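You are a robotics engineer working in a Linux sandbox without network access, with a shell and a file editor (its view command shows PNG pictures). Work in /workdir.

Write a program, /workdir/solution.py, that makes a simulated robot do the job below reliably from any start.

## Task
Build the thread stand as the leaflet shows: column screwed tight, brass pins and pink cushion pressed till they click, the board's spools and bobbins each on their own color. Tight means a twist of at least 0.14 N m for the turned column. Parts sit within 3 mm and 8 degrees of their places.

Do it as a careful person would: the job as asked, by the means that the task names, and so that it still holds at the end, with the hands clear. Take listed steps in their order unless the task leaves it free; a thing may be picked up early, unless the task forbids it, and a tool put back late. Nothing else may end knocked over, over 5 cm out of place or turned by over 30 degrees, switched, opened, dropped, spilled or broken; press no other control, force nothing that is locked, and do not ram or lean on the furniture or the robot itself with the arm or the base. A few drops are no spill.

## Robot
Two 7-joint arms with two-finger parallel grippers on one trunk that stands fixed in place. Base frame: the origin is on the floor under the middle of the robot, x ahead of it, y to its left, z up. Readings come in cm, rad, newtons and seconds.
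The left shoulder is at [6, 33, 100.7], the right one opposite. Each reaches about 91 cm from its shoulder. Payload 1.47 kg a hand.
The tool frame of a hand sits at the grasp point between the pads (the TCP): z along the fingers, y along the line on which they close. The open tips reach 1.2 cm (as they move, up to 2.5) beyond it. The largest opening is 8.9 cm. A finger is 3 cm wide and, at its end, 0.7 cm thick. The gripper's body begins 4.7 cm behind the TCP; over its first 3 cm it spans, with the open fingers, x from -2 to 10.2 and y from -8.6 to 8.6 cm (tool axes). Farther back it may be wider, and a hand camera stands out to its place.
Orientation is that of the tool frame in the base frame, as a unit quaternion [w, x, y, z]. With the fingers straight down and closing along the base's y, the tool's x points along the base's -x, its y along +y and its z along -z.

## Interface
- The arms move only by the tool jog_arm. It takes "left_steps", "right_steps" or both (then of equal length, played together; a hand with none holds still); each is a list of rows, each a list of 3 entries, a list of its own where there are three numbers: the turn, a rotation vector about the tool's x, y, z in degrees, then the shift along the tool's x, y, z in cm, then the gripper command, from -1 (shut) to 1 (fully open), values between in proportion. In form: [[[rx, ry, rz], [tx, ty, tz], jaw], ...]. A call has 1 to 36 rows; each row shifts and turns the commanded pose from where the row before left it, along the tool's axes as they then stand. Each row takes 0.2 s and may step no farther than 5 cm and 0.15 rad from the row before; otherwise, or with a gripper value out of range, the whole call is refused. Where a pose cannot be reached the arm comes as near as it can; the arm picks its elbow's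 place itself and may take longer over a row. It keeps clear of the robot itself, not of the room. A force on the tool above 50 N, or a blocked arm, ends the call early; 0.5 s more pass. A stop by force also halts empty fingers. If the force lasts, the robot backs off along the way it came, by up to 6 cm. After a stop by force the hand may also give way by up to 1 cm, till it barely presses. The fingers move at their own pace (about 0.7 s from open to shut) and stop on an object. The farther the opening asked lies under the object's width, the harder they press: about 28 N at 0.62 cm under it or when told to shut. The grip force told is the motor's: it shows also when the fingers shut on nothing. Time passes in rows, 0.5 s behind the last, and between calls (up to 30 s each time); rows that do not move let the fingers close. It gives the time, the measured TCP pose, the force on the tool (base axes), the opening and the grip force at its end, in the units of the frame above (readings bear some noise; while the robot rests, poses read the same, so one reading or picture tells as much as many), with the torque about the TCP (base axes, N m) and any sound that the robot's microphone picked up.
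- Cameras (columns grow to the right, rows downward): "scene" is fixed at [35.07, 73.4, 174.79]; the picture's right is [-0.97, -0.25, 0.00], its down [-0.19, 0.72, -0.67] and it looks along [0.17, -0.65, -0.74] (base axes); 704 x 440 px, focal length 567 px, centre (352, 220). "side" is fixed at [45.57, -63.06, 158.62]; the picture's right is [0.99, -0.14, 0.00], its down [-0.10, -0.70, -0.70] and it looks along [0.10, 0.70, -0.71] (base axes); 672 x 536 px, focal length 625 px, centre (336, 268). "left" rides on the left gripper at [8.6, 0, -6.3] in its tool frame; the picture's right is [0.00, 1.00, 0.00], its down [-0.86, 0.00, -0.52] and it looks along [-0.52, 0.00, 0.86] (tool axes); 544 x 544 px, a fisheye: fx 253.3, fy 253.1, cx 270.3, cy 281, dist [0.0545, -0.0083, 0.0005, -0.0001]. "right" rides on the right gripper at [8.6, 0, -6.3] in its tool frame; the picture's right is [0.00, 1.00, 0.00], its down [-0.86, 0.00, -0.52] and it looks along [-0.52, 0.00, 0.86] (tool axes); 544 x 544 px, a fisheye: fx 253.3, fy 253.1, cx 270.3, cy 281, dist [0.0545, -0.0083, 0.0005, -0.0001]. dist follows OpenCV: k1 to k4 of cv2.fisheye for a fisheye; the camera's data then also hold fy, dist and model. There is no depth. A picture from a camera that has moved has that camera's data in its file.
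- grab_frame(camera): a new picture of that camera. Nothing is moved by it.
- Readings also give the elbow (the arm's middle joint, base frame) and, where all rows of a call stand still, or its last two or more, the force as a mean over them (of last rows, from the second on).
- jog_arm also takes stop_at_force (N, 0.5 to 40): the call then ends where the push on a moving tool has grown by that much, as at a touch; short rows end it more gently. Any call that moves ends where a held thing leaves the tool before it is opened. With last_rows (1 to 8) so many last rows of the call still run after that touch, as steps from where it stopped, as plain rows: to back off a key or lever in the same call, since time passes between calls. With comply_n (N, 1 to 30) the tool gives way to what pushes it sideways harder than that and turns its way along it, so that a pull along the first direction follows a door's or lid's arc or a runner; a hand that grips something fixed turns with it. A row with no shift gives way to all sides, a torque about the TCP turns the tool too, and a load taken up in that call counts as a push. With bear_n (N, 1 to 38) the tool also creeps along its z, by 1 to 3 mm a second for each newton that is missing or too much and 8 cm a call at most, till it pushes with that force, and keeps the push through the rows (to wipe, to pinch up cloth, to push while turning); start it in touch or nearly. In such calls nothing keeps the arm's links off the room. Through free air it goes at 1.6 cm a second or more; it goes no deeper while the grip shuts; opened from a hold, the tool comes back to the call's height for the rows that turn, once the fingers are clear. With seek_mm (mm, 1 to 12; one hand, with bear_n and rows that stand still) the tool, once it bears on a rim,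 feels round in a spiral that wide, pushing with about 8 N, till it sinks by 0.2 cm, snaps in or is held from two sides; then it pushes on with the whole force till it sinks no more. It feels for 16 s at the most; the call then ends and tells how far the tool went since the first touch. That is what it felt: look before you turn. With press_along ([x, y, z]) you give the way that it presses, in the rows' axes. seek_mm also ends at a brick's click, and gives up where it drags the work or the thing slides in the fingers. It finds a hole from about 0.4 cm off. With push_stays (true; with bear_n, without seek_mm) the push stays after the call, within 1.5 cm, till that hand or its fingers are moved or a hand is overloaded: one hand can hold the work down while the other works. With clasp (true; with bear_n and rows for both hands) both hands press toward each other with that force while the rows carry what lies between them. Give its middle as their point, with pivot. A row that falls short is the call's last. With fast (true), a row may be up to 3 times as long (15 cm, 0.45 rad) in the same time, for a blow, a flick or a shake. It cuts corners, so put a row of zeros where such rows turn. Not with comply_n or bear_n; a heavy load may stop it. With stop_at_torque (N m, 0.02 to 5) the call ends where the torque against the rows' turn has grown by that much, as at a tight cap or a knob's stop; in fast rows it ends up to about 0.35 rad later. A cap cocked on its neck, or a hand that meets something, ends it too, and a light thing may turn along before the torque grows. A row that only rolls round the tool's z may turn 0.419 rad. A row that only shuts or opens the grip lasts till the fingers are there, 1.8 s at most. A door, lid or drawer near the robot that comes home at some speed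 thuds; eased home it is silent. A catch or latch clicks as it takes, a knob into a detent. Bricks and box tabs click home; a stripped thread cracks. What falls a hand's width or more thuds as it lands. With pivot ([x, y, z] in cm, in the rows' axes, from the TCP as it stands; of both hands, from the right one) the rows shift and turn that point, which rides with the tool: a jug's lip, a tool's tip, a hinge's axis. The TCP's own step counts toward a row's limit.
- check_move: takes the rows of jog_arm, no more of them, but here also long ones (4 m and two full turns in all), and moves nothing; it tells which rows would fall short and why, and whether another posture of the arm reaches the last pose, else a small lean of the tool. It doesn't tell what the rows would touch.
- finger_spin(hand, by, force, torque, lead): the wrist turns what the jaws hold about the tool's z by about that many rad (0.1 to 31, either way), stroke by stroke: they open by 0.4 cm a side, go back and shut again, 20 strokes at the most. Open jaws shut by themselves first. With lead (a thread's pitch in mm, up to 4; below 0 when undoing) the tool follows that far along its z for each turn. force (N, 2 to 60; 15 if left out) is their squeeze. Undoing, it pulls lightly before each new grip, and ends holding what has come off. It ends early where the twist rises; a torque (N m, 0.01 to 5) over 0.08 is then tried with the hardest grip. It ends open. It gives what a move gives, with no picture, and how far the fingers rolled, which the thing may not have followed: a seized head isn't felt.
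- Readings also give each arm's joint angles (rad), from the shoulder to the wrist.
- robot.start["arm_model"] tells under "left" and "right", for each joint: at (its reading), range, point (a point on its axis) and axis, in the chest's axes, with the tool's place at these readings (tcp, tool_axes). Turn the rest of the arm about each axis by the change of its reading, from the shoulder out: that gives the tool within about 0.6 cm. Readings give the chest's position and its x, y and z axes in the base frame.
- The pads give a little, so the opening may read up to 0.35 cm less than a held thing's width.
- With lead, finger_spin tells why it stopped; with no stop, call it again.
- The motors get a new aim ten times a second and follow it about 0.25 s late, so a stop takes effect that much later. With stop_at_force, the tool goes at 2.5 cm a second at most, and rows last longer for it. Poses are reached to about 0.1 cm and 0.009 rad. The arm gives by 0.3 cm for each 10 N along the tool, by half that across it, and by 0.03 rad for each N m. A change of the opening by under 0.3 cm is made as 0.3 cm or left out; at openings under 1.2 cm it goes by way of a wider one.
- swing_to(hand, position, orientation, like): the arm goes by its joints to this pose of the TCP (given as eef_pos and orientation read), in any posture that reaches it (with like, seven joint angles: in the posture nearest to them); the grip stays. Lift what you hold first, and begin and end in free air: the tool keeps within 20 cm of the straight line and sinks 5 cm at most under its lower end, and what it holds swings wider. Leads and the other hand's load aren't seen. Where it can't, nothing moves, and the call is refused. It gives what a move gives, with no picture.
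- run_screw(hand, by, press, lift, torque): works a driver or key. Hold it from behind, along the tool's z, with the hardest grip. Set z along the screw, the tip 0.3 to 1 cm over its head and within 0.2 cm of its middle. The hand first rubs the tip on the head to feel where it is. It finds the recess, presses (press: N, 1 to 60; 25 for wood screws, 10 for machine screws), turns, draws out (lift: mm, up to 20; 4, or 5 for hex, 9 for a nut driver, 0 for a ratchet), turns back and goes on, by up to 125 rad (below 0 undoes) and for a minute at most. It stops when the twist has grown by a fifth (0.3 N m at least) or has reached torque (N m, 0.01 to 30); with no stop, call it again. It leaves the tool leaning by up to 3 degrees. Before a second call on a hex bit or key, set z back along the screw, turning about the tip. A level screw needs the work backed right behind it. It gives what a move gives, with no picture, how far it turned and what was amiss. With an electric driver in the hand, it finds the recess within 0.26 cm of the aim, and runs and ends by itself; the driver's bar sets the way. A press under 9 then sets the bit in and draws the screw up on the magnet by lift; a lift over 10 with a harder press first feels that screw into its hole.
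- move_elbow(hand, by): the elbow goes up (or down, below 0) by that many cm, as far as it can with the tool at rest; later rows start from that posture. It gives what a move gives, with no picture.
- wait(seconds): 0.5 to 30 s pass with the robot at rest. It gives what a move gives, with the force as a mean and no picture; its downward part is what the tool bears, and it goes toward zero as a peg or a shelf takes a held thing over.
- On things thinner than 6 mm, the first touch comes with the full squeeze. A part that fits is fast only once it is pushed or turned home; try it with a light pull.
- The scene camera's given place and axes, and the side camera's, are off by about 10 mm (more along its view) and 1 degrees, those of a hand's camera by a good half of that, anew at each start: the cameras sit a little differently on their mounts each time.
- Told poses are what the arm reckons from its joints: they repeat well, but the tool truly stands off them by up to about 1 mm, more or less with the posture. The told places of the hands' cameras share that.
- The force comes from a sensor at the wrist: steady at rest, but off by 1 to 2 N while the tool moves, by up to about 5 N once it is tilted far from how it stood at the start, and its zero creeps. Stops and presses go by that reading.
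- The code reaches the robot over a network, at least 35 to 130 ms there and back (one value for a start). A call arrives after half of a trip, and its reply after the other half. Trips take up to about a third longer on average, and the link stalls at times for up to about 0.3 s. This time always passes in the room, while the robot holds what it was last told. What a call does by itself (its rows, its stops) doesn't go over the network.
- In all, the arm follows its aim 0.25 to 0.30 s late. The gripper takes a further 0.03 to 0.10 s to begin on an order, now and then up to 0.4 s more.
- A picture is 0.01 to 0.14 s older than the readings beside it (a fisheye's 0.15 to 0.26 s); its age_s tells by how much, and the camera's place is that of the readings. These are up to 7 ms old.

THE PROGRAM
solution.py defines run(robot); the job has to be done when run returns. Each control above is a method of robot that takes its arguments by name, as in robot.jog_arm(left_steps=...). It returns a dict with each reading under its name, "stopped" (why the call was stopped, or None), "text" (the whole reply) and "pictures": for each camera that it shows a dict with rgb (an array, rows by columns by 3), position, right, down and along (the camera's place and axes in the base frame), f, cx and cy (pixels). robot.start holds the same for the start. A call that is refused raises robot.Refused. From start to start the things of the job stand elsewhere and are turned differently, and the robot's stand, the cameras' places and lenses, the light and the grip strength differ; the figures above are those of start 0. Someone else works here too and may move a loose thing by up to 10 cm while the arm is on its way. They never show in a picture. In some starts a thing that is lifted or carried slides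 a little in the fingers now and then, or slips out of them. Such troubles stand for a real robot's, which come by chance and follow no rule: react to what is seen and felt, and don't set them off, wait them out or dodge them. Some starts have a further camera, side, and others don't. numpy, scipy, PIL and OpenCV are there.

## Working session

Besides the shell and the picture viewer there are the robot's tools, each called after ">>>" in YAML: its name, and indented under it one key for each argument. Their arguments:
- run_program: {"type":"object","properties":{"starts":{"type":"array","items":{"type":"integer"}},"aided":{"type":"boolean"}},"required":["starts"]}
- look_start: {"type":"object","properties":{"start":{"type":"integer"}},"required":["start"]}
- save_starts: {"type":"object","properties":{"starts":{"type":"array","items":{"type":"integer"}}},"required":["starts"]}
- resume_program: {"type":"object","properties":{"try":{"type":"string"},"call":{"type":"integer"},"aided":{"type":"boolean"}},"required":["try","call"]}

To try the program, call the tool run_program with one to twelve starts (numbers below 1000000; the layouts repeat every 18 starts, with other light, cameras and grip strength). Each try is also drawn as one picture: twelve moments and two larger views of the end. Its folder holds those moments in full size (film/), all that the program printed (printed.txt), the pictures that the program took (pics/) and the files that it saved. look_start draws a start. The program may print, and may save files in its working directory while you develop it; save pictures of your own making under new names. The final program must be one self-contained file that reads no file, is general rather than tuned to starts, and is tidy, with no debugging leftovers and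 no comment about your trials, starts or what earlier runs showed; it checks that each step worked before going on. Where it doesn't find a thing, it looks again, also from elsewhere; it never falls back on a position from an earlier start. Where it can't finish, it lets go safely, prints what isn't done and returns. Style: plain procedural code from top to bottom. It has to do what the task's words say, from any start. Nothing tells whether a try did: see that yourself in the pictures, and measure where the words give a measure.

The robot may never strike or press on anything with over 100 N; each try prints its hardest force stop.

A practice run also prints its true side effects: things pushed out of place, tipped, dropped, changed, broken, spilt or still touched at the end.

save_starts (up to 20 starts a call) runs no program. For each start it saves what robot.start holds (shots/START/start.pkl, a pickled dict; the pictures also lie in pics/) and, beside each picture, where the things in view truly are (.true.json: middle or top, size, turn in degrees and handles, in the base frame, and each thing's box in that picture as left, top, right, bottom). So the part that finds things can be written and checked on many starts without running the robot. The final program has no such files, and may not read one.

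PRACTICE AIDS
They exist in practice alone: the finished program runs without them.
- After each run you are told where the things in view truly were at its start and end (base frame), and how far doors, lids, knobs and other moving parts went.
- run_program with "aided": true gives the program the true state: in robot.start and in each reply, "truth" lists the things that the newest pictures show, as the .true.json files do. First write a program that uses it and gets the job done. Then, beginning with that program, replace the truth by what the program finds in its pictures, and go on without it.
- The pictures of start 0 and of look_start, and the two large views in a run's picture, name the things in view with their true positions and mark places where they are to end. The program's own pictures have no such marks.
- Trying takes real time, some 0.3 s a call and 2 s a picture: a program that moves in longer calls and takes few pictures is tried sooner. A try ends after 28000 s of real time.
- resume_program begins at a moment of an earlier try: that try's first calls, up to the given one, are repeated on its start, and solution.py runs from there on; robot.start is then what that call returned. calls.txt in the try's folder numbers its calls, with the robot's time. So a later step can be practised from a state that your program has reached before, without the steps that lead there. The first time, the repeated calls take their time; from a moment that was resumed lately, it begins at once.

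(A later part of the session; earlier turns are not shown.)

```bash
cd /workdir && cat src/c_look.py src/d_plan.py
```

```text
# ---------------------------------------------------------------- pictures

def camera_of(job, view, mount=None):
    """Place and axes of a view's camera, corrected by how it truly sits on its hand."""
    mount = job["mount"][view["hand"]] if mount is None else mount
    return view["position"] - job["offset"][view["hand"]] + view["axes"] @ mount[:3], view["axes"] @ turn(mount[3:])


def bent(view, angle):
    k1, k2, k3, k4 = view["dist"]
    square = angle * angle
    return angle * (1 + square * (k1 + square * (k2 + square * (k3 + square * k4))))


def project(view, camera, points):
    local = (points - camera[0]) @ camera[1]
    radius = np.hypot(local[..., 0], local[..., 1]) + 1e-9
    scale = bent(view, np.minimum(np.arctan2(radius, local[..., 2]), 1.5)) / radius
    return local[..., :2] * scale[..., None] * view["focal"] + view["centre"]


def rays(view, camera, pixels):
    flat = (pixels - view["centre"]) / view["focal"]
    angles = np.linspace(0, 1.5, 300)
    angle = np.interp(np.linalg.norm(flat, axis=-1), bent(view, angles), angles)[..., None]
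    return np.concatenate([unit(flat) * np.sin(angle), np.cos(angle)], axis=-1) @ camera[1].T


def pixel_values(image, pixels):
    """Values at the nearest pixels; the picture's border stands for all that lies outside."""
    columns = np.clip(pixels[..., 0] + 0.5, 0, image.shape[1] - 1).astype(np.intp)
    rows = np.clip(pixels[..., 1] + 0.5, 0, image.shape[0] - 1).astype(np.intp)
    return image[rows, columns]


def clear_pixels(view, camera, tool, width):
    """Where a picture shows the room and not the gripper or the lens's rim."""
    height, breadth = view["shape"]
    clear = np.zeros((height, breadth), np.uint8)
    cv2.circle(clear, tuple(int(v) for v in view["centre"]), int(1.1 * view["focal"][0]), 1, -1)
    clear[[0, 1, -2, -1]] = clear[:, [0, 1, -2, -1]] = 0
    pad, tip = width / 2, tip_reach(width)
    for side in (-1, 1):
        fingers = [(x, side * (pad + y), tip - z) for x in (-1.5, 1.5)
                   for y, z in ((0, 0), (0.8, 0), (1.5, 1.2), (0, 3), (1.6, 3), (0, 5), (4, 5))]
        corners = project(view, camera, tool[0] + np.array(fingers) @ tool[1].T)
        cv2.fillConvexPoly(clear, cv2.convexHull(corners.round().astype(np.int32)), 0)
    clear[int(project(view, camera, tool[0] + tool[1] @ (2.4, 0, -4.2))[1]):] = 0
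    return cv2.erode(clear, np.ones((5, 5), np.uint8)) > 0


def grey_of(job, view, rgb):
    """The colour that the grey board has in this picture."""
    samples = rgb[::8, ::8][view["clear"][::8, ::8]]
    if "stand" in job:
        x, y = np.meshgrid(np.arange(-9.5, 9.6), np.arange(-32, 32.1))
        points = np.stack([x, y, 0 * x + BOARD[2][1]], axis=-1)[(np.abs(x) > 8.5) | (np.abs(y) > 9.5)]
        pixels = project(view, camera_of(job, view), on_stand(job, points))
        seen = pixel_values(view["clear"], pixels)
        if seen.sum() > 60:
            samples = pixel_values(rgb, pixels[seen])
    brightest = samples.max(axis=1)
    greyish = (samples.min(axis=1) > 0.7 * brightest) & (brightest > 50) & (brightest < 250)
    return np.median(samples[greyish], axis=0) if greyish.sum() > 20 else np.full(3, 140, np.float32)


def make_view(job, hand, picture, tool, width):
    """A picture with its camera, and with its colours balanced on the board."""
    left, _, right = np.linalg.svd(np.array([picture["right"], picture["down"], picture["along"]]).T)
    view = dict(hand=hand, position=np.array(picture["position"]), axes=left @ right, dist=picture["dist"],
                focal=np.array([picture["f"], picture["fy"]]), centre=np.array([picture["cx"], picture["cy"]]),
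                shape=picture["rgb"].shape[:2])
    view["clear"] = clear_pixels(view, camera_of(job, view), tool, width)
    rgb = cv2.GaussianBlur(picture["rgb"].astype(np.float32), (0, 0), 0.6)
    rgb = rgb * (np.float32(BOARD_GREY) / grey_of(job, view, rgb)).astype(np.float32)
    hue, saturation, value = cv2.split(cv2.cvtColor(rgb, cv2.COLOR_RGB2HSV))
    shares = dict(dark=(0.3 - value) / 0.15, white=(value - 0.6) / 0.1 * (saturation < 0.2))
    for name, ranges in PAINTS.items():
        shares[name] = np.maximum.reduce([
            np.minimum.reduce([0.5 + ((high - low) / 2 - np.abs((hue - (low + high) / 2 + 180) % 360 - 180)) / 5,
                               0.5 + (saturation - least) / 0.14, (value - 0.03) / 0.04])
            for low, high, least in ranges])
    broad = cv2.morphologyEx((shares["brass"] > 0.1).astype(np.uint8), cv2.MORPH_OPEN, np.ones((15, 15), np.uint8))
    shares["brass"][cv2.dilate(broad, np.ones((9, 9), np.uint8)) > 0] = 0
    view["paint"] = {name: (255 * np.clip(share, 0, 1) * view["clear"]).astype(np.uint8) for name, share in shares.items()}
    red, green, blue = cv2.split(np.log(rgb + 0.08))
    view["tones"] = np.dstack([(red + green + blue) / 4, red - green, (red + green) / 2 - blue])
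    return view


def look(job, hand):
    picture = job["robot"].grab_frame(camera=hand)["pictures"][hand]
    return make_view(job, hand, picture, pose_of(job, hand), width_of(job, hand))


def nearest_edges(view, pixels, normals, reach):
    """Along each normal, the place and the strength of the best colour step within reach."""
    steps = np.arange(-reach - 1.5, reach + 1.6, 0.5)
    line = (pixels[:, None] + steps[:, None] * normals[:, None]).astype(np.float32)
    tones = cv2.remap(view["tones"], line[..., 0], line[..., 1], cv2.INTER_LINEAR)
    rise = np.linalg.norm(tones[:, 4:] - tones[:, :-4], axis=2)
    before, middle, after, steps = rise[:, :-2], rise[:, 1:-1], rise[:, 2:], steps[3:-3]
    peaks = np.sqrt(middle) * (middle >= before) * (middle > after) * (1 - 0.5 * (steps / reach) ** 2)
    best = np.arange(len(pixels)), peaks.argmax(axis=1)
    bend = np.minimum(before[best] - 2 * middle[best] + after[best], -1e-6)
    offsets = steps[best[1]] + 0.25 * np.clip((before[best] - after[best]) / bend, -1, 1)
    strength = middle[best] * (peaks[best] > 0) * pixel_values(view["clear"], pixels)
    return pixels + offsets[:, None] * normals, strength


def normals_of(view, camera, points, tangents):
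    """Pixels of points on an outline, with the outline's normals in the picture."""
    pixels = project(view, camera, points)
    along = unit(project(view, camera, points + 0.01 * tangents) - pixels)
    return pixels, np.c_[along[:, 1], -along[:, 0]]


# ---------------------------------------------------------------- finding the base and the cameras' mounts

def spots_of(view, colour, count):
    """Middles and areas of the largest spots of a colour."""
    mask = cv2.morphologyEx((view["paint"][colour] > 127).astype(np.uint8), cv2.MORPH_OPEN, np.ones((2, 2), np.uint8))
    _, _, stats, middles = cv2.connectedComponentsWithStats(mask)
    order = 1 + np.argsort(-stats[1:, cv2.CC_STAT_AREA])[:count]
    return [(middles[i] - 0.5, stats[i, cv2.CC_STAT_AREA]) for i in order if stats[i, cv2.CC_STAT_AREA] >= 12]


def stand_at(values):
    return dict(origin=np.array(values[:3]), axes=turn(values[3] * UP))


def find_base(job, view):
    """The base's frame from three of its dots, as (x, y, z, turn), or None."""
    camera, colours = camera_of(job, view), ("yellow", "green", "blue")
    model = np.array([complex(*HOLES[colour]) for colour in colours])
    best, least = None, 0.6
    for spots in itertools.product(*[spots_of(view, colour, 8) for colour in colours]):
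        lines = rays(view, camera, np.array([middle for middle, _ in spots]))
        seen = (lines[:, 0] + 1j * lines[:, 1]) / np.maximum(-lines[:, 2], 0.05)
        (scale, middle), *_ = np.linalg.lstsq(np.c_[model, np.ones(3)], seen, rcond=None)
        height = 1 / max(abs(scale), 1e-6)
        areas = np.array([area for _, area in spots]) / view["focal"].prod() * height ** 2 / np.abs(lines[:, 2]) ** 3
        misfit = np.abs(seen - scale * model - middle).max() * height + np.abs(np.sqrt(areas / np.pi) - DOT_RADIUS).mean()
        if misfit < least:
            best = np.r_[camera[0] + height * np.array([middle.real, middle.imag, -1]), np.angle(scale)]
            least = misfit
    return best


def fit_to_dots(job, hand, views, base, free):
    """Fits the camera's mount (6 values) and the base's frame (4 values) to the dots, as far as they are free.

    Returns both and the misfit in pixels.
    """
    middles = np.array([(*HOLES[colour], 0) for colour in COLOURS])
    rims = (middles[:, None] + DOT_RADIUS * ring(40)).reshape(-1, 3)
    tangents = np.tile(np.cross(UP, ring(40)), (4, 1))
    values = np.r_[job["mount"][hand], base]

    def in_room(points):
        return values[6:9] + points @ turn(values[9] * UP).T

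    def misfits(chosen):
        values[free] = chosen
        found = [np.sum((project(view, camera_of(job, view, values[:6]), in_room(points)) - pixels) * normals, axis=1)
                 for view, points, pixels, normals in marks]
        return np.concatenate(found + [values[:3] * 0.5, values[3:6] * 30])

    marks = []
    for view, (colour, middle) in itertools.product(views, zip(COLOURS, middles)):
        outline = project(view, camera_of(job, view), in_room(middle + DOT_RADIUS * ring(12)))
        area = cv2.contourArea(outline.astype(np.float32))
        for pixel, size in spots_of(view, colour, 4):
            if np.linalg.norm(pixel - outline.mean(axis=0)) < 0.7 * np.sqrt(area) and 0.7 < size / area < 1.3:
                marks.append((view, np.array([middle, middle]), np.array([pixel, pixel]), np.eye(2)))
    if len(marks) < len(free):
        return values[:6], values[6:], np.inf
    values[free] = least_squares(misfits, values[free], loss="soft_l1").x
    for reach in (5, 3, 2):
        marks = []
        for view in views:
            pixels, normals = normals_of(view, camera_of(job, view, values[:6]), in_room(rims), tangents @ turn(values[9] * UP).T)
            edges, strength = nearest_edges(view, pixels, normals, reach)
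            marks.append((view, *(a[strength > 0.08] for a in (rims, edges, normals))))
        values[free] = least_squares(misfits, values[free], loss="cauchy", f_scale=0.6).x
    return values[:6], values[6:], np.median(np.abs(misfits(values[free])))


# ---------------------------------------------------------------- choosing grips

@functools.cache
def holds_for(kind, band, cramped=False):
    """The ways to hold a part by a band: its foot and axis in the tool frame, and how firm each is.

    A hold is set by the slant of the fingers against the axis, by the height of their lowest
    corner over the foot, and by how far their farthest corner goes past the axis. For a cramped
    place the holds are those with the finger tips alone.
    """
    low, high, width, least = band
    heights = 0.22 + np.arange(-30, 40) * np.clip((high - low) / 7, 0.16, 0.5)
    pasts = (0.22, 0.35, 0.5) if cramped else (0.2, 0.45, 0.75, 1.05, 1.3, 1.5, 1.9, 2.4)
    slant, height, past = (g.ravel() for g in np.meshgrid(np.radians(np.arange(-165, 181, 15)), heights, pasts))
    sin, cos, tip = np.sin(slant), np.cos(slant), tip_reach(width)
    axes = np.c_[sin, 0 * sin, -cos]
    across = np.c_[cos, 0 * sin, sin] * np.where(sin < -1e-6, -1, 1)[:, None]
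    feet = tip * UP - (height + 1.5 * np.abs(sin))[:, None] * axes - (past - 1.5 * np.abs(cos))[:, None] * across
    line = feet[:, None] + np.linspace(low, high, 41)[:, None] * axes[:, None]
    inside = np.minimum(tip - line[..., 2], 1.5 - np.abs(line[..., 0]))
    touching = (inside > 0.1) & (line[..., 2] > tip - 3.7)
    contact = touching.mean(axis=1) * (high - low)
    inside = (inside * touching).sum(axis=1) / np.maximum(touching.sum(axis=1), 1)
    aside = np.abs((line[..., 0] * touching).sum(axis=1)) / np.maximum(touching.sum(axis=1), 1)
    good = (contact >= 0.2) & (inside >= 0.12) if cramped else (contact >= least) & (inside >= min(0.38, width * 0.27))
    pad = np.array([(x, width / 2, tip - z) for x in np.linspace(-1.5, 1.5, 5) for z in np.linspace(0, 5, 8)])
    for wider in [cylinder for cylinder in KINDS[kind]["hull"] if cylinder[0] > width / 2 + 0.1]:
        for i in np.flatnonzero(good):
            offset = pad - feet[i]
            along = offset @ axes[i]
            beside = np.linalg.norm(offset - along[:, None] * axes[i], axis=1) > wider[0] + 0.05
            good[i] = (beside | (along < wider[1] - 0.15) | (along > wider[2] + 0.15)).all()
    firmness = np.minimum(contact / least, 1.5) + 0.9 * np.minimum(inside, 0.9) - 0.3 * aside
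    return feet[good], axes[good], firmness[good] - 0.8 * (band != KINDS[kind]["bands"][0])


def poses_around(part, feet, axes, count=24):
    """For each hold, the tool poses round the part's axis at which the held part stands as `part` does."""
    beside = np.cross(UP, part["axis"]) if abs(part["axis"][2]) < 0.99 else (0, 1, 0)
    around = frame_along(part["axis"], unit(beside)) @ turn(np.arange(count)[:, None] * 2 * np.pi / count * UP)
    frames = around[None] @ frame_along(axes).transpose(0, 2, 1)[:, None]
    return part["foot"] - np.einsum("hkij,hj->hki", frames, feet), frames


def rate_poses(job, part, positions, frames, width, opening, rise, wanted=True):
    """Scores, for each hand, of tool poses that take or leave the part; -inf where they collide.

    A lying pin can only be taken from straight above, with the tips on the board, and the hand
    then has to be level to stand it up.
    """
    shape = positions.shape[:-1]
    positions, frames = positions.reshape(-1, 3), frames.reshape(-1, 3, 3)
    thin = part["kind"] == "pin"
    wanted = np.broadcast_to(wanted, (2,) + shape).reshape(2, -1) & (frames[:, 2, 2] < (0.1 if thin else -0.31))
    scores = np.full(wanted.shape, -np.inf)
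    for hand, row, chosen in zip(HANDS, scores, wanted):
        if chosen.any():
            row[chosen] = comfort(job, hand, positions[chosen], frames[chosen], rise)
    alive = np.flatnonzero(np.isfinite(scores).any(axis=0))
    others = other_parts(job, part)
    room = np.full(len(positions), -np.inf)
    room[alive] = np.minimum(wrist_clearance(job, positions[alive], frames[alive]), 1.0)
    shut, wide = finger_balls(width), finger_balls(opening)
    tips = np.concatenate([shut[:12], wide[:12]])
    gap = -0.05 if thin and lies_flat(part) else 0.1
    checks = ((tips, [], gap, 2.0), (wide, others, gap, 1.0), (body_balls(opening), others + [part], 0.3, 1.0))
    for balls, parts, least, weight in checks:
        alive = alive[room[alive] > 0]
        room[alive] = np.minimum(room[alive], weight * (ball_clearance(job, positions[alive], frames[alive], balls, parts) - least))
    scores = np.where(room > 0, scores + 1.5 * np.sqrt(np.maximum(room, 0)), -np.inf)
    return scores.reshape((2,) + shape)


def grip_options(job, part, play, cramped=False):
    """All ways to take the part as it lies, with each hand's scores by hold and by turn.

    Grips like those that have failed on this part score less.
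    """
    options = []
    either = KINDS[part["kind"]]["two_way"] and abs(part["axis"][2]) < 0.6 and not part.get("foot_known")
    for version, band in itertools.product([part, reversed_part(part)][:1 + either], KINDS[part["kind"]]["bands"]):
        feet, axes, firmness = holds_for(part["kind"], band, cramped)
        positions, frames = poses_around(version, feet, axes, 72 if cramped else 24)
        scores = rate_poses(job, version, positions, frames, band[2], band[2] + play, 3.5)
        scores += firmness[:, None] + 0.6 * (play - 1.3)
        for failed in part["failed"]:
            scores -= 0.8 * (np.abs(np.einsum("hkij,ij->hkj", frames, failed)).min(axis=2) > 0.98)
        options.append(dict(part=version, feet=feet, axes=axes, positions=positions, frames=frames,
                            scores=scores, width=band[2], opening=band[2] + play))
    return options


def plans_to(job, options, goal, rise):
    """For each option, the best plan that takes the part with one grip to the goal."""
    plans = []
    for option in options:
        usable = np.isfinite(option["scores"]).any(axis=2)
        holds = np.flatnonzero(usable.any(axis=0))
        if not len(holds):
            continue
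        positions, frames = poses_around(goal, option["feet"][holds], option["axes"][holds])
        ends = rate_poses(job, goal, positions, frames, option["width"], option["width"] + RELEASE_PLAY, rise,
                          usable[:, holds, None])
        totals = option["scores"][:, holds] + ends.max(axis=2, keepdims=True)
        side, index, around = np.unravel_index(totals.argmax(), totals.shape)
        if np.isfinite(totals.max()):
            plans.append(dict(score=totals.max(), hand=HANDS[side], part=option["part"], goal=goal, seat=None,
                              position=option["positions"][holds[index], around], frame=option["frames"][holds[index], around],
                              width=option["width"], opening=option["opening"]))
    return plans


def leaving_poses(job, hand, goal, rise):
    """Tool poses that put the hand's load at the goal, the best first."""
    load = job["load"][hand]
    positions, frames = poses_around(goal, load["foot"][None], load["axis"][None], 48)
    side = HANDS.index(hand)
    scores = rate_poses(job, goal, positions, frames, load["width"], load["width"] + RELEASE_PLAY, rise,
                        np.arange(2)[:, None, None] == side)[side, 0]
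    roll = coordinates(job, hand, positions[0], frames[0])[:, 5] - present(job, hand)[5]
    scores = scores - 0.1 * np.abs(roll)
    return [(positions[0, i], frames[0, i]) for i in np.argsort(-scores) if np.isfinite(scores[i])]


def resting_axes(kind):
    """The ways in which a part may be put on the board, the steadiest first."""
    lying = [np.array([-np.cos(angle), np.sin(angle), 0]) for angle in np.radians((0, 45, -45, 90, -90))]
    return dict(column=lying, pin=[-axis for axis in lying]).get(kind, [UP] + lying)


def resting_places(job, part, axes):
    """Poses on the free board where the part may wait for another grip, the handiest first."""
    kind, others, near = part["kind"], other_parts(job, part), middle_of(part)
    x, y = np.meshgrid(np.arange(-6, 7, 1.5), np.arange(-30, 30.1, 1.5))
    spots = on_stand(job, np.stack([x, y, 0 * x - 1], axis=-1).reshape(-1, 3))
    found = []
    for rank, axis in enumerate(axes):
        middles = at_rest(job, kind, spots, np.tile(axis, (len(spots), 1)))
        rims = part_balls(dict(kind=kind, axis=axis, foot=-length_of(kind) / 2 * axis))[:, :3]
        local = in_stand(job, middles[:, None] + rims)
        room = np.minimum.reduce([box_distance(local, box) for box in FIXTURES[2:]]
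                                 + [part_distance(middles[:, None] + rims, other) for other in others]).min(axis=1)
        inland = (local[..., 0].min(axis=1) > BOARD[0][0] + 0.5) & (np.abs(local[..., 1]).max(axis=1) < BOARD[1][1] - 1)
        cost = np.where(inland & (room > 1), 0.1 * np.linalg.norm(middles - near, axis=1) - np.minimum(room, 3.5), np.inf)
        for _ in range(2):
            best = cost.argmin()
            if np.isfinite(cost[best]):
                found.append((cost[best] + 0.3 * rank, placed(part, middles[best] - axis * length_of(kind) / 2, axis)))
            cost[np.linalg.norm(middles - middles[best], axis=1) < 8] = np.inf
    return [pose for _, pose in sorted(found, key=lambda entry: entry[0])]


def best_of(plans):
    return max(plans, key=lambda plan: plan["score"], default=None)


def best_score(plans):
    return max((plan["score"] for plan in plans), default=-np.inf)


def direct_plans(job, part, options, seat):
    """Plans that bring the part to its seat, or to where it can slide the rest of the way down its pin."""
    plans = []
    for gap in seat["gaps"]:
        found = plans_to(job, options, placed(part, seat["foot"] + gap * UP, UP), max(seat["entry"] + 1, 4) - gap)
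        plans += [dict(plan, score=plan["score"] - 0.6 * gap, seat=seat) for plan in found]
        if best_score(plans) > GOOD_PLAN:
            break
    return plans


def plans_for(job, part, seat):
    """Plans for the part's next move: to its seat, or else to a place that allows a better grip."""
    plans, choices = [], []
    for play in (1.3, 0.75):
        choices.append(grip_options(job, part, play))
        plans += direct_plans(job, part, choices[-1], seat)
        if best_score(plans) > GOOD_PLAN:
            return plans
    if max(option["scores"].max() for options in choices for option in options) < POOR_GRIP:
        choices.append(grip_options(job, part, 0.65, cramped=True))
    for rest in resting_places(job, part, resting_axes(part["kind"])):
        if best_score(plans) > FAIR_PLAN:
            break
        first = best_of(plans_to(job, sum(choices, []), rest, 2.0))
        if first is not None:
            second = max(best_score(direct_plans(job, rest, grip_options(job, dict(rest, failed=()), 1.3), seat)), 0)
            plans.append(dict(first, score=min(first["score"], second) + 0.05 * max(first["score"], second) - 0.7))
    return plans
```

```bash
cd /workdir && cat src/c_parts.py
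```

```text
# ---------------------------------------------------------------- finding the parts

@functools.cache
def shape_of(kind):
    """A kind's profile with the outward normals of its stretches, and a map of what is solid."""
    corners = np.array([row[:2] for row in PROFILES[kind]], float)
    steps = np.diff(corners, axis=0)
    solid = np.zeros((600, 200), np.uint8)
    cv2.fillPoly(solid, [np.round((corners + (0, 0.2)) * 50).astype(np.int32)], 1)
    return dict(corners=corners, normals=unit(steps[:, ::-1] * (1, -1)), lengths=np.linalg.norm(steps, axis=1),
                paints=[row[2] for row in PROFILES[kind][:-1]], solid=cv2.erode(solid, np.ones((5, 5), np.uint8)) > 0)


def outline_of(kind, eye):
    """Points and tangents of the edges that show from an eye, all in the part's own frame."""
    shape = shape_of(kind)
    corners, normals, paints = shape["corners"], shape["normals"], shape["paints"]
    points, tangents = [], []
    for i in range(1, len(normals)):
        outward = ring(int(np.clip(corners[i, 0] * 18, 10, 40)))
        circle = corners[i, 0] * outward + corners[i, 1] * UP
        before, after = (np.sum((n[0] * outward + n[1] * UP) * (eye - circle), axis=1) > 0 for n in normals[i - 1:i + 1])
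        marked = paints[i - 1] != paints[i] or normals[i - 1] @ normals[i] < 0.4
        keep = (before | after) if marked else (before != after)
        points.append(circle[keep])
        tangents.append(np.cross(UP, outward)[keep])
    for (r0, z0), (r1, z1), (out, up), length in zip(corners, corners[1:], normals, shape["lengths"]):
        cosine = (r0 - up * (eye[2] - z0) / out) / max(np.hypot(*eye[:2]), 1e-6) if abs(out) > 0.05 else 2
        for side in (-1, 1) if abs(cosine) < 1 and length > 0.4 else ():
            angle = np.arctan2(eye[1], eye[0]) + side * np.arccos(cosine)
            ends = np.array([(r * np.cos(angle), r * np.sin(angle), z) for r, z in ((r0, z0), (r1, z1))])
            count = int(length / 0.3)
            points.append(ends[0] + (ends[1] - ends[0]) * (np.arange(count)[:, None] + 0.5) / count)
            tangents.append(np.tile(unit(ends[1] - ends[0]), (count, 1)))
    points, tangents = np.concatenate(points), np.concatenate(tangents)
    sight = points[:, None] + unit(eye - points)[:, None] * np.geomspace(0.12, 10, 28)[:, None]
    cells = np.stack([np.hypot(sight[..., 0], sight[..., 1]), sight[..., 2] + 0.2], axis=-1) * 50
    seen = ~pixel_values(shape["solid"], cells).any(axis=1)
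    return points[seen], tangents[seen]


@functools.cache
def surface_of(kind):
    """Patches of a kind's painted surface: points (from its middle), normals with areas, paints."""
    shape = shape_of(kind)
    grain = np.sqrt(radius_of(kind) * length_of(kind)) / 3.2
    points, normals, paints = [], [], []
    for a, b, normal, length, paint in zip(shape["corners"], shape["corners"][1:], shape["normals"],
                                           shape["lengths"], shape["paints"]):
        rows = int(np.ceil(length / grain))
        for row in range(rows if paint and length > 0.2 else 0):
            radius, height = a + (b - a) * (row + 0.5) / rows
            outward = ring(max(4, int(2 * np.pi * radius / grain))) @ turn(len(points) * UP)
            area = 2 * np.pi * radius * length / rows / len(outward) * (3 if paint in ("dark", "white") else 1)
            points.append(radius * outward + (height - length_of(kind) / 2) * UP)
            normals.append((normal[0] * outward + normal[1] * UP) * area)
            paints += [paint] * len(outward)
    return np.concatenate(points).astype(np.float32), np.concatenate(normals).astype(np.float32), np.array(paints)


def paint_of(part):
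    return part.get("colour") or dict(pin="brass", cushion="pink").get(part["kind"], "wood")


def blot(job, view, points):
    """The pixels that a convex body through these points covers."""
    mask = np.zeros(view["shape"], np.uint8)
    pixels = project(view, camera_of(job, view), points)
    cv2.fillConvexPoly(mask, cv2.convexHull(np.clip(pixels, -999, 999).round().astype(np.int32)), 1)
    return cv2.dilate(mask, np.ones((3, 3), np.uint8)) > 0


def evidence_for(job, view, part):
    """For each paint of a part, how far each pixel speaks for the part (1) or against it (-1)."""
    evidence = {}
    eye = camera_of(job, view)[0]
    others = [(other, blot(job, view, part_balls(other)[:, :3])) for other in other_parts(job, part)
              if np.linalg.norm(middle_of(other) - eye) < 60]
    for name in set(surface_of(part["kind"])[2]):
        paint = paint_of(part) if name == "own" else name
        share = view["paint"][paint].astype(np.float32) / 255
        known = np.zeros(view["shape"], bool)
        dot = HOLES.get("yellow" if paint == "brass" else paint)
        if dot:
            known |= blot(job, view, on_base(job, (*dot, 0) + (DOT_RADIUS + 0.15) * ring(24)))
        if paint == "wood":
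            known |= blot(job, view, on_stand(job, np.clip(9.5 * ring(48), -6.6, 6.6)[:, None] - np.outer((0, 2), UP)).reshape(-1, 3))
        for other, covered in others:
            if paint_of(other) == paint or {paint_of(other), paint} in ({"wood", "pink"}, {"yellow", "brass"}):
                known |= covered
        against = (1 - share) * (0.3 if paint in ("dark", "white", "brass") else 1)
        if part["kind"] == "bobbin":
            against *= 1 - 0.8 * (view["paint"]["white"] > 127)
        evidence[name] = (share * ~known - against) * view["clear"]
    return evidence


def cover_of(job, views, evidence, kind, middles, axes):
    """For poses of a part: how much of its paint the views confirm, and how much they should show."""
    points, normals, paints = surface_of(kind)
    frames = frame_along(axes).astype(np.float32).transpose(0, 2, 1)
    points, normals = middles[:, None].astype(np.float32) + points @ frames, normals @ frames
    confirmed, due = np.zeros(len(middles)), np.zeros(len(middles))
    for view, maps in zip(views, evidence):
        camera = [a.astype(np.float32) for a in camera_of(job, view)]
        sight = camera[0] - points
        size = np.maximum(np.einsum("nmi,nmi->nm", normals, sight), 0) / np.einsum("nmi,nmi->nm", sight, sight) ** 1.25
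        pixels = project(view, camera, points)
        due += (size * pixel_values(view["clear"], pixels)).sum(axis=1)
        for name, image in maps.items():
            confirmed += (size[:, paints == name] * pixel_values(image, pixels[:, paints == name])).sum(axis=1)
    return confirmed, due


def on_leaflet(x, y):
    return (x > LEAFLET["foot"][0] - 0.5) & (np.abs(y) < LEAFLET["half_width"])


def likely_places(job, views, evidence, part, count):
    """The places on and about the board at which the views agree most on the part's paint."""
    name = "own" if "colour" in part else paint_of(part)
    x, y, z = np.meshgrid(np.arange(-15, 24, 0.4), np.arange(-50, 50, 0.4), np.arange(-2.6, 2.4, 0.6), indexing="ij")
    grid = on_stand(job, np.stack([x, y, z], axis=-1)).astype(np.float32)
    votes, voters = np.zeros(x.shape, np.float32), np.zeros(x.shape, np.float32)
    for view, maps in zip(views, evidence):
        camera = [a.astype(np.float32) for a in camera_of(job, view)]
        pixels = project(view, camera, grid)
        weight = pixel_values(view["clear"], pixels) / np.sum((grid - camera[0]) ** 2, axis=-1) ** 2 * 25 ** 4
        votes += weight * np.maximum(pixel_values(maps[name], pixels), 0)
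        voters += weight
    blur = (0.4, 0.4, 2.0) if part["kind"] == "pin" else min(radius_of(part["kind"]), 1.5) * np.array([1.4, 1.4, 0.9])
    votes = ndimage.gaussian_filter((votes / (voters + 0.3)) ** 2, blur)
    votes[on_leaflet(x, y) | (np.hypot(x - WOOL_CONE["foot"][0], y - WOOL_CONE["foot"][1]) < 6)] = 0
    if part["kind"] == "pin":
        votes[box_distance(np.stack([x, y, 0 * z - 1], axis=-1), RACK) < 0] *= 6
    places = []
    for _ in range(count):
        best = np.unravel_index(votes.argmax(), votes.shape)
        if votes[best] > 0.02:
            places.append(grid[best].astype(float))
        votes[np.hypot(x - x[best], y - y[best]) < 3.5] = 0
    return places


def views_of(job, views, point, count=6):
    """The views that show a point best."""
    eyes = [camera_of(job, view) for view in views]
    seen = [(np.linalg.norm(eye[0] - point), i) for i, (view, eye) in enumerate(zip(views, eyes))
            if pixel_values(view["clear"], project(view, eye, point + 0.8 * ring(4))).any()]
    return [i for distance, i in sorted(seen)[:count] if distance < 2 * min(seen)[0] + 4]


def at_rest(job, kind, middles, axes):
    """These middles of a part, raised or lowered till it lies on the fixtures."""
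    rims = part_balls(dict(kind=kind, axis=UP, foot=-length_of(kind) / 2 * UP))[:, :3]
    points = in_stand(job, middles[:, None] + rims @ frame_along(axes).transpose(0, 2, 1))
    floor = np.full(points.shape[:-1], TABLE[2][1])
    for box in FIXTURES:
        over = np.all([(points[..., i] > box[i][0] + 0.35) & (points[..., i] < box[i][1] - 0.35) for i in (0, 1)], axis=0)
        if kind == "pin" and box is RACK:
            over &= np.abs(axes[:, 2:]) < 0.95
        floor[over] = np.maximum(floor[over], box[2][1])
    return middles + (floor - points[..., 2]).max(axis=1)[:, None] * UP


def poses_by_paint(job, views, evidence, part, place):
    """Distinct poses near a place that explain the paint in the views, the best first."""
    rng, kind = np.random.default_rng(0), part["kind"]
    axes = np.concatenate([[UP] * 3, ring(16), unit(ring(6) + 2 * UP), unit(ring(6) + 0.7 * UP), [-UP]])
    middles = np.tile(place, (len(axes), 1))
    for step, tilt, tries in ((0.6, 0, 30), (0.35, 0.15, 16), (0.2, 0.12, 20), (0.12, 0.08, 24), (0.06, 0.04, 24)):
        moves = rng.normal(size=(3, len(axes), tries, 3)) * (np.arange(tries) > 0)[:, None]
        middles = middles[:, None] + step * (moves[0] + moves[1] * axes[:, None] * length_of(kind) / 3)
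        axes = unit(axes[:, None] + moves[2] * tilt * (np.arange(tries) % 2)[:, None]).reshape(-1, 3)
        middles = at_rest(job, kind, middles.reshape(-1, 3), axes)
        scores = cover_of(job, views, evidence, kind, middles, axes)[0].reshape(-1, tries)
        order = np.argsort(-scores.max(axis=1))[:max(8, len(scores) * 2 // 3)]
        middles, axes = (a.reshape(-1, tries, 3)[order, scores[order].argmax(axis=1)] for a in (middles, axes))
    poses, least = [], max(0.5 * scores.max(), 0)
    for middle, axis, score in zip(middles, axes, scores[order].max(axis=1)):
        for way in (1,) if KINDS[kind]["two_way"] else (1, -1):
            likeness = [pose["axis"] @ axis * way for pose in poses]
            if max(np.abs(likeness) if KINDS[kind]["two_way"] else likeness, default=0) < 0.96 and score > least:
                poses.append(placed(part, middle - way * axis * length_of(kind) / 2, way * axis))
    return poses[:4]


def in_sight(job, eye, points):
    """Which points no fixture hides from an eye."""
    eye, points = in_stand(job, eye), in_stand(job, points) + 0.1 * UP
    boxes = np.array(FIXTURES)
    crossings = (boxes - eye[:, None]) / (points - eye + 1e-9)[:, None, :, None]
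    enter, leave = crossings.min(axis=3).max(axis=2), crossings.max(axis=3).min(axis=2)
    return ~((enter < leave) & (enter > 0) & (enter < 1)).any(axis=1)


def edge_marks(job, view, part, reach):
    """The part's outline in its own frame, with the nearest edges of a view, their normals and weights.

    Near a camera the normals are shortened, so that a misfit of 1 stays about a millimetre.
    """
    camera, frame = camera_of(job, view), frame_along(part["axis"])
    points, tangents = outline_of(part["kind"], (camera[0] - part["foot"]) @ frame)
    pixels, normals = normals_of(view, camera, part["foot"] + points @ frame.T, tangents @ frame.T)
    clear = pixel_values(view["clear"], pixels) & in_sight(job, camera[0], part["foot"] + points @ frame.T)
    if not clear.any():
        return view, points[:0], pixels[:0], normals[:0], np.zeros(0)
    scale = max(1, 0.085 * view["focal"][0] / np.linalg.norm(camera[0] - middle_of(part)))
    edges, strength = nearest_edges(view, pixels[clear], normals[clear], reach * scale)
    return view, points[clear], edges, normals[clear] / scale, np.clip(strength / 0.3 - 0.2, 0, 1)


def fit_to_edges(job, views, part, reaches, slack=(1.0, 0.5), axes=np.eye(3)):
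    """Moves a part onto the edges in the views; "match" tells which share of its outline is there.

    slack is how far its place (cm) and its axis (rad) are in doubt beforehand, along the given axes.
    """
    half = length_of(part["kind"]) / 2 * UP
    first = part

    def moved(values):
        frame = turn(values[3:] @ frame_along(part["axis"]).T[:2]) @ frame_along(part["axis"])
        return middle_of(part) + values[:3], frame

    def misfits(values):
        middle, frame = moved(values)
        seen = [np.sum((project(view, camera_of(job, view), middle + (points - half) @ frame.T) - edges) * normals, axis=1)
                for view, points, edges, normals, _ in marks]
        return np.concatenate(seen + [2 * (middle - middle_of(first)) @ axes / slack[0],
                                      2 * (frame[:, 2] - first["axis"]) @ axes / slack[1]])

    for reach in reaches:
        marks = [edge_marks(job, view, part, reach) for view in views]
        strength = np.concatenate([mark[4] for mark in marks])
        values = np.zeros(5)
        offsets = misfits(values)
        slopes = np.array([misfits(nudge) - offsets for nudge in np.eye(5) * 1e-3]).T / 1e-3
        for _ in range(5):
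            left = (offsets + slopes @ values)[:-6]
            weights = np.sqrt(np.r_[strength / (1 + (left / (0.3 * reach)) ** 2), np.ones(6)])
            values = np.linalg.lstsq(slopes * weights[:, None], -offsets * weights, rcond=None)[0]
        middle, frame = moved(values)
        part = placed(part, middle - frame @ half, frame[:, 2])
    return dict(part, match=np.sum(strength * np.exp(-(left / 0.8) ** 2)) / max(len(left), 20))


def fit_resting(job, views, part, reaches):
    """Fits a part to the edges; it is taken to stand or lie level unless a tilt fits clearly better."""
    kind = part["kind"]
    free = fit_to_edges(job, views, part, reaches)
    standing = abs(free["axis"][2]) > 0.7
    level = UP * np.sign(free["axis"][2]) if standing else unit(free["axis"] * (1, 1, 0))
    if kind == "column" and not standing:
        level = unit(level - 0.025 * UP)
    middle = at_rest(job, kind, middle_of(free)[None], level[None])[0]
    if angle_between(level, free["axis"]) > min(15 / radius_of(kind), 20) or abs(middle[2] - middle_of(free)[2]) > 0.7:
        return free
    pose = placed(free, middle - level * length_of(kind) / 2, level)
    pose = fit_to_edges(job, views, pose, (3, 2, 1.5), ((1, 1, 0.01), 0.001 if standing else (0.5, 0.5, 0.001)))
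    return pose if pose["match"] > free["match"] - 0.1 else free


def rated(job, views, part, evidence=None):
    """A fitted pose with its "cover", the share of its paint that is confirmed, and its "quality" in all."""
    evidence = evidence or [evidence_for(job, view, part) for view in views]
    confirmed, due = cover_of(job, views, evidence, part["kind"], middle_of(part)[None], part["axis"][None])
    cover = confirmed[0] / max(due[0], 1e-6)
    return dict(part, cover=cover, quality=cover + 4 * part["match"])


def best_along(job, views, evidence, part):
    """The best place of a thin part along its own axis, which its edges alone hardly tell."""
    poses = [placed(part, part["foot"] + step * part["axis"], part["axis"]) for step in np.arange(-1.6, 1.7, 0.2)]
    poses = [rated(job, views, fit_to_edges(job, views, pose, (1.5,), (0.05, 0.01)), evidence) for pose in poses]
    return max(poses, key=lambda pose: pose["quality"] + pose["cover"])


def is_borne(job, part):
    """Whether a pose rests on the fixtures or on another part, as a loose thing must."""
    middle = middle_of(part)
    lift = at_rest(job, part["kind"], middle[None], part["axis"][None])[0, 2] - middle[2]
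    leans = scene_distance(job, part_balls(part)[:, :3], other_parts(job, part)).min() < 0.4
    x, y, _ = in_stand(job, middle)
    return x > TABLE[0][0] - 0.5 and not on_leaflet(x, y) and lift < 0.8 and (lift > -0.8 or leans)


def locate(job, views, part):
    """The part as the views show it, or None."""
    evidence = [evidence_for(job, view, part) for view in views]
    best = None
    for place in likely_places(job, views, evidence, part, 5):
        chosen = views_of(job, views, place)
        near, maps = [views[i] for i in chosen], [evidence[i] for i in chosen]
        for pose in poses_by_paint(job, near, maps, part, place) if len(near) > 1 else ():
            pose = rated(job, near, fit_resting(job, near, pose, (3, 3, 2, 1.5)), maps)
            if part["kind"] == "pin" and abs(pose["axis"][2]) < 0.99 and pose["quality"] > GONE:
                pose = rated(job, near, fit_resting(job, near, best_along(job, near, maps, pose), (1.5,)), maps)
            plausible = pose["match"] > 0.18 and pose["cover"] > 0 and is_borne(job, pose)
            if plausible and pose["quality"] > (best["quality"] if best else FOUND):
                best = pose
    if best is not None and KINDS[part["kind"]]["two_way"] and best["axis"] @ (UP + 0.3 * part.get("axis", UP)) < 0:
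        best = reversed_part(best)
    return best


def seen_again(job, views, part, slack=(0.25, 0.25, 0.04), least=STILL_THERE):
    """The part, corrected a little by these views, or None if it isn't where it should be."""
    pose = rated(job, views, fit_to_edges(job, views, part, (3, 2, 1.5), (slack, 0.03)))
    return pose if min(pose["quality"], 6 * pose["match"]) > least else None


def well_in_view(job, view, part):
    """Whether a view shows the place of a part from near and with nothing before it."""
    camera, points = camera_of(job, view), part_balls(part)[:, :3]
    line = middle_of(part) + (camera[0] - middle_of(part)) * np.linspace(0.02, 0.6, 30)[:, None]
    free = min((part_distance(line, other).min() for other in other_parts(job, part)), default=9)
    shown = pixel_values(view["clear"], project(view, camera, points)) & in_sight(job, camera[0], points)
    return np.linalg.norm(camera[0] - middle_of(part)) < 30 and free > 0.6 * radius_of(part["kind"]) and shown.mean() > 0.75
```

```bash
cd /workdir && cat src/e_survey.py
```

```text
# ---------------------------------------------------------------- looking round

def aimed_pose(job, hand, target, roll, lean, sideways, distance):
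    """A tool pose whose camera looks at the target from this distance; the angles are in degrees."""
    heading = bearing(job, hand, target)
    tilt = np.radians(np.array([lean, sideways]) @ [[np.sin(heading), -np.cos(heading), 0], [np.cos(heading), np.sin(heading), 0]])
    frame = turn(tilt) @ turn((heading + np.radians(roll)) * UP) @ FINGERS_DOWN
    return target - frame @ (CAMERA + distance * unit((-0.3, 0, 0.95))), frame


def base_poses(job, hand):
    angles = ((100, 22, 0, 18), (0, 45, 0, 22), (-100, 22, 0, 18), (-40, 25, 25 * side_of(hand), 21))
    return [aimed_pose(job, hand, job["base"][:3], *row) for row in angles]


def close_poses(job, hand, target):
    poses = []
    for roll, least in ((100, 22), (0, 30), (-100, 22)):
        choices = [aimed_pose(job, hand, target, roll, lean, 0, 15) for lean in range(least, 62, 8)]
        poses += [pose for pose in choices if reach_margin(job, hand, *pose) > 3][:1]
    return poses


def station_poses(job, hand, stations):
    """Tool poses for cameras at (x, y, z, lean) over the hand's side of the workplace."""
    poses = []
    for x, y, z, lean in stations:
        frame = turn([0, -np.radians(lean), 0]) @ FINGERS_DOWN
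        poses.append((on_stand(job, (x, y * side_of(hand), z)) - frame @ CAMERA, frame))
    return poses


def board_poses(job, hand):
    return station_poses(job, hand, ((2, 9, 20, 19), (2, 21, 20, 19), (2, 33, 20, 19), (-11, 33, 19, 40), (-11, 17, 19, 40)))


def other_poses(job, hand):
    return station_poses(job, hand, ((-8, 3, 19, 15), (-6, 13, 17, 10), (-6, 26, 17, 10), (-9, 44, 20, 30),
                                     (4, 44, 20, 30), (9, 28, 19, 35)))


def views_from(job, hand, poses):
    """Pictures from these poses; each is drawn back as far as the things below it demand."""
    views = []
    if not give_way_to(job, hand):
        return views
    for position, frame in poses:
        positions = position + np.arange(12)[:, None] * unit(UP - (0.5, 0, 0))
        room = hand_clearance(job, positions, np.tile(frame, (12, 1, 1)), 8.88)
        if travel(job, hand, positions[np.argmax(room > 2)], frame, 8.88):
            views.append(look(job, hand))
    return views


def overview(job, hand):
    """Looks down on the table from several places till the base shows; returns the view and the base."""
    for x, y in ((48, 8), (48, -2), (48, 20), (42, 8)):
        for view in views_from(job, hand, [(np.array([x, y * side_of(hand), 110.0]), turn([0, -0.6, 0]) @ FINGERS_DOWN)]):
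            base = find_base(job, view)
            if base is not None:
                return view, base
    return None, None


def tip_height(job, hand):
    position, frame = pose_of(job, hand)
    return (position + finger_balls(0)[:12, :3] @ frame.T)[:, 2].min()


def touch(job, hands, point, depth):
    """Lowers shut finger tips onto a point, to at most this depth under it.

    Returns the hand that now touches there and its force reading before the touch, or None.
    """
    leans = np.radians([(a, b, 0) for a in (-12, 0, 12) for b in (0, -12, -24)])
    frames = (turn(leans)[:, None] @ turn(np.arange(12)[:, None] * np.pi / 6 * UP) @ FINGERS_DOWN).reshape(-1, 3, 3)
    positions = point - frames[:, :, 2] * tip_reach(0)
    room = np.minimum(hand_clearance(job, positions + 1.5 * UP, frames, 0), 1.0)
    scores = np.array([comfort(job, hand, positions, frames, 2.5) + room + 10 * frames[:, 2, 2] ** 2 for hand in hands])
    scores[0] += 0.5
    for best in np.argsort(-scores, axis=None)[:4]:
        side, i = np.unravel_index(best, scores.shape)
        hand = hands[side]
        if np.isfinite(scores[side, i]) and room[i] > 0.3 and give_way_to(job, hand):
            set_opening(job, hand, 0)
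            if travel(job, hand, positions[i] + 1.5 * UP, frames[i]):
                settle_at(job, hand, positions[i] + 1.5 * UP, frames[i])
                unloaded = steady_force(job, hand)
                if shift(job, hand, -(1.5 + depth) * UP, step=0.1, stop_at_force=2.5):
                    return hand, unloaded
                shift(job, hand, (2.5 + depth) * UP)
                return None
    return None


def get_bearings(job, hand):
    """Finds the base and how the hand's camera sits; returns the views taken, or None.

    The first hand feels the base's height and sets the frame of the workplace; the second is
    brought into line with it.
    """
    first = "base" not in job
    view, base = overview(job, hand)
    if view is None:
        return None
    if first:
        job["base"], job["stand"] = base, stand_at(base)
    views = [view] + views_from(job, hand, base_poses(job, hand))
    base, free = job["base"].copy(), [0, 1, 2, 3, 4, 5, 6, 7, 9]
    if first:
        job["mount"][hand], base, misfit = fit_to_dots(job, hand, views, base, free + [8])
        if misfit > 1:
            return None
        job["base"], job["stand"] = base.copy(), stand_at(base)
        if touch(job, [hand], on_base(job, (-4.0, 0, 0)), 0.8):
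            base[2] = tip_height(job, hand)
            shift(job, hand, 2.5 * UP)
    job["mount"][hand], base, misfit = fit_to_dots(job, hand, views, base, free)
    if first:
        job["base"], job["stand"] = base, stand_at(base)
    else:
        job["offset"][hand] = base[:3] - job["base"][:3]
    return views[1:] if misfit < 1 else None


def forget(job, part):
    entry = job["parts"][part["id"]]
    if "foot" in entry:
        entry.update(was=entry.pop("foot"), seated=False)


def remember(job, part):
    job["parts"][part["id"]].update(foot=part["foot"], axis=part["axis"])


def missing(job):
    return [part for part in job["parts"] if "foot" not in part]


def forget_moved(job, views, skip=None):
    """Forgets the loose parts that these views show to be gone; tells whether there were any."""
    gone = []
    for part in other_parts(job, skip):
        near = [view for view in views if not part["seated"] and well_in_view(job, view, part)]
        if near and seen_again(job, near, part, least=GONE) is None:
            gone.append(part)
    for part in gone:
        forget(job, part)
    return bool(gone)


def note_seated(job, part):
    job["parts"][part["id"]].update(foot=part["seat"]["foot"] + part["seat"]["proud"] * UP, axis=UP, seated=True)


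def found_on_seat(job, views, part):
    """Notes a part as seated if a view from above shows it on the seat that it was taken to.

    Seen from the side, it might as well stand before its pin or behind it.
    """
    pose = placed(part, part["seat"]["foot"] + part["seat"]["proud"] * UP, UP)
    for view in views:
        seen = rated(job, [view], fit_to_edges(job, [view], pose, (4, 3, 2, 1.5), ((0.1, 0.1, 0.4), 0.03)))
        steep = angle_between(camera_of(job, view)[0] - pose["foot"], UP) < 58
        if steep and seen["match"] + min(seen["cover"], 0) > 0.25 and np.linalg.norm(seen["foot"] - pose["foot"]) < 0.5:
            note_seated(job, part)
            return True
    return False


def beside_seat(job, views, part):
    """A bobbin as it rests on its spool, next to the pin that it was taken to, or None."""
    if part["kind"] != "bobbin" or "seat" not in part:
        return None
    near = [views[i] for i in views_of(job, views, part["seat"]["foot"], 4)]
    guesses = [placed(part, part["seat"]["foot"] + offset, UP) for offset in 1.3 * ring(16) if near]
    poses = [rated(job, near, fit_to_edges(job, near, pose, (3, 2, 1.5), ((0.2, 0.2, 0.1), 0.03))) for pose in guesses]
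    return max((pose for pose in poses if pose["quality"] > FOUND), key=lambda pose: pose["quality"], default=None)


def look_closer(job, views, part):
    """Locates a part anew, with more views from near."""
    hand = min(HANDS, key=lambda hand: np.linalg.norm(middle_of(part) - job["shoulder"][hand]))
    views += views_from(job, hand, close_poses(job, hand, middle_of(part)))
    forget(job, part)
    found = locate(job, views, part) or beside_seat(job, views, part)
    if found is not None:
        remember(job, found)


def find_missing(job, views):
    """Locates the parts whose place isn't known; those that lean or show poorly get a closer look."""
    doubtful = []
    for part in missing(job) if views else ():
        near = [views[i] for i in views_of(job, views, part["seat"]["foot"], 4)] if "seat" in part else []
        if near and found_on_seat(job, near, part):
            continue
        found = locate(job, views, part) or beside_seat(job, views, part)
        if found is not None:
            remember(job, found)
            odd = found["axis"][2] < 0.999 and found["kind"] != "column"
            if found["quality"] < SURE + (0.8 if odd else -0.3 * (found["kind"] == "pin")):
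                doubtful.append(found)
    for part in doubtful:
        look_closer(job, views, part)


def search(job):
    """Looks for the parts whose place isn't known, first on the side where they were last, in time from other places."""
    left = np.mean([in_stand(job, part["was"])[1] for part in missing(job) if "was" in part] or [0]) > 0
    near, far = HANDS if left else HANDS[::-1]
    rounds = [[(near, board_poses)], [(near, base_poses), (far, base_poses), (far, board_poses)]]
    if any(part["searches"] for part in missing(job)):
        rounds = [rounds[0] + [(near, other_poses)] + rounds[1] + [(far, other_poses)]]
    for part in missing(job):
        part["searches"] += 1
    views = []
    for stations in rounds:
        for hand, poses in stations:
            views += views_from(job, hand, poses(job, hand))
        forget_moved(job, views)
        find_missing(job, views)
        if not missing(job):
            break


def refit_base(job, hand):
    """Looks again at how the base lies in its jig."""
    views = views_from(job, hand, base_poses(job, hand)[:3])
    _, base, misfit = fit_to_dots(job, hand, views, job["base"], [6, 7, 9])
    if misfit < 1:
        job["base"] = base
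    return views
```

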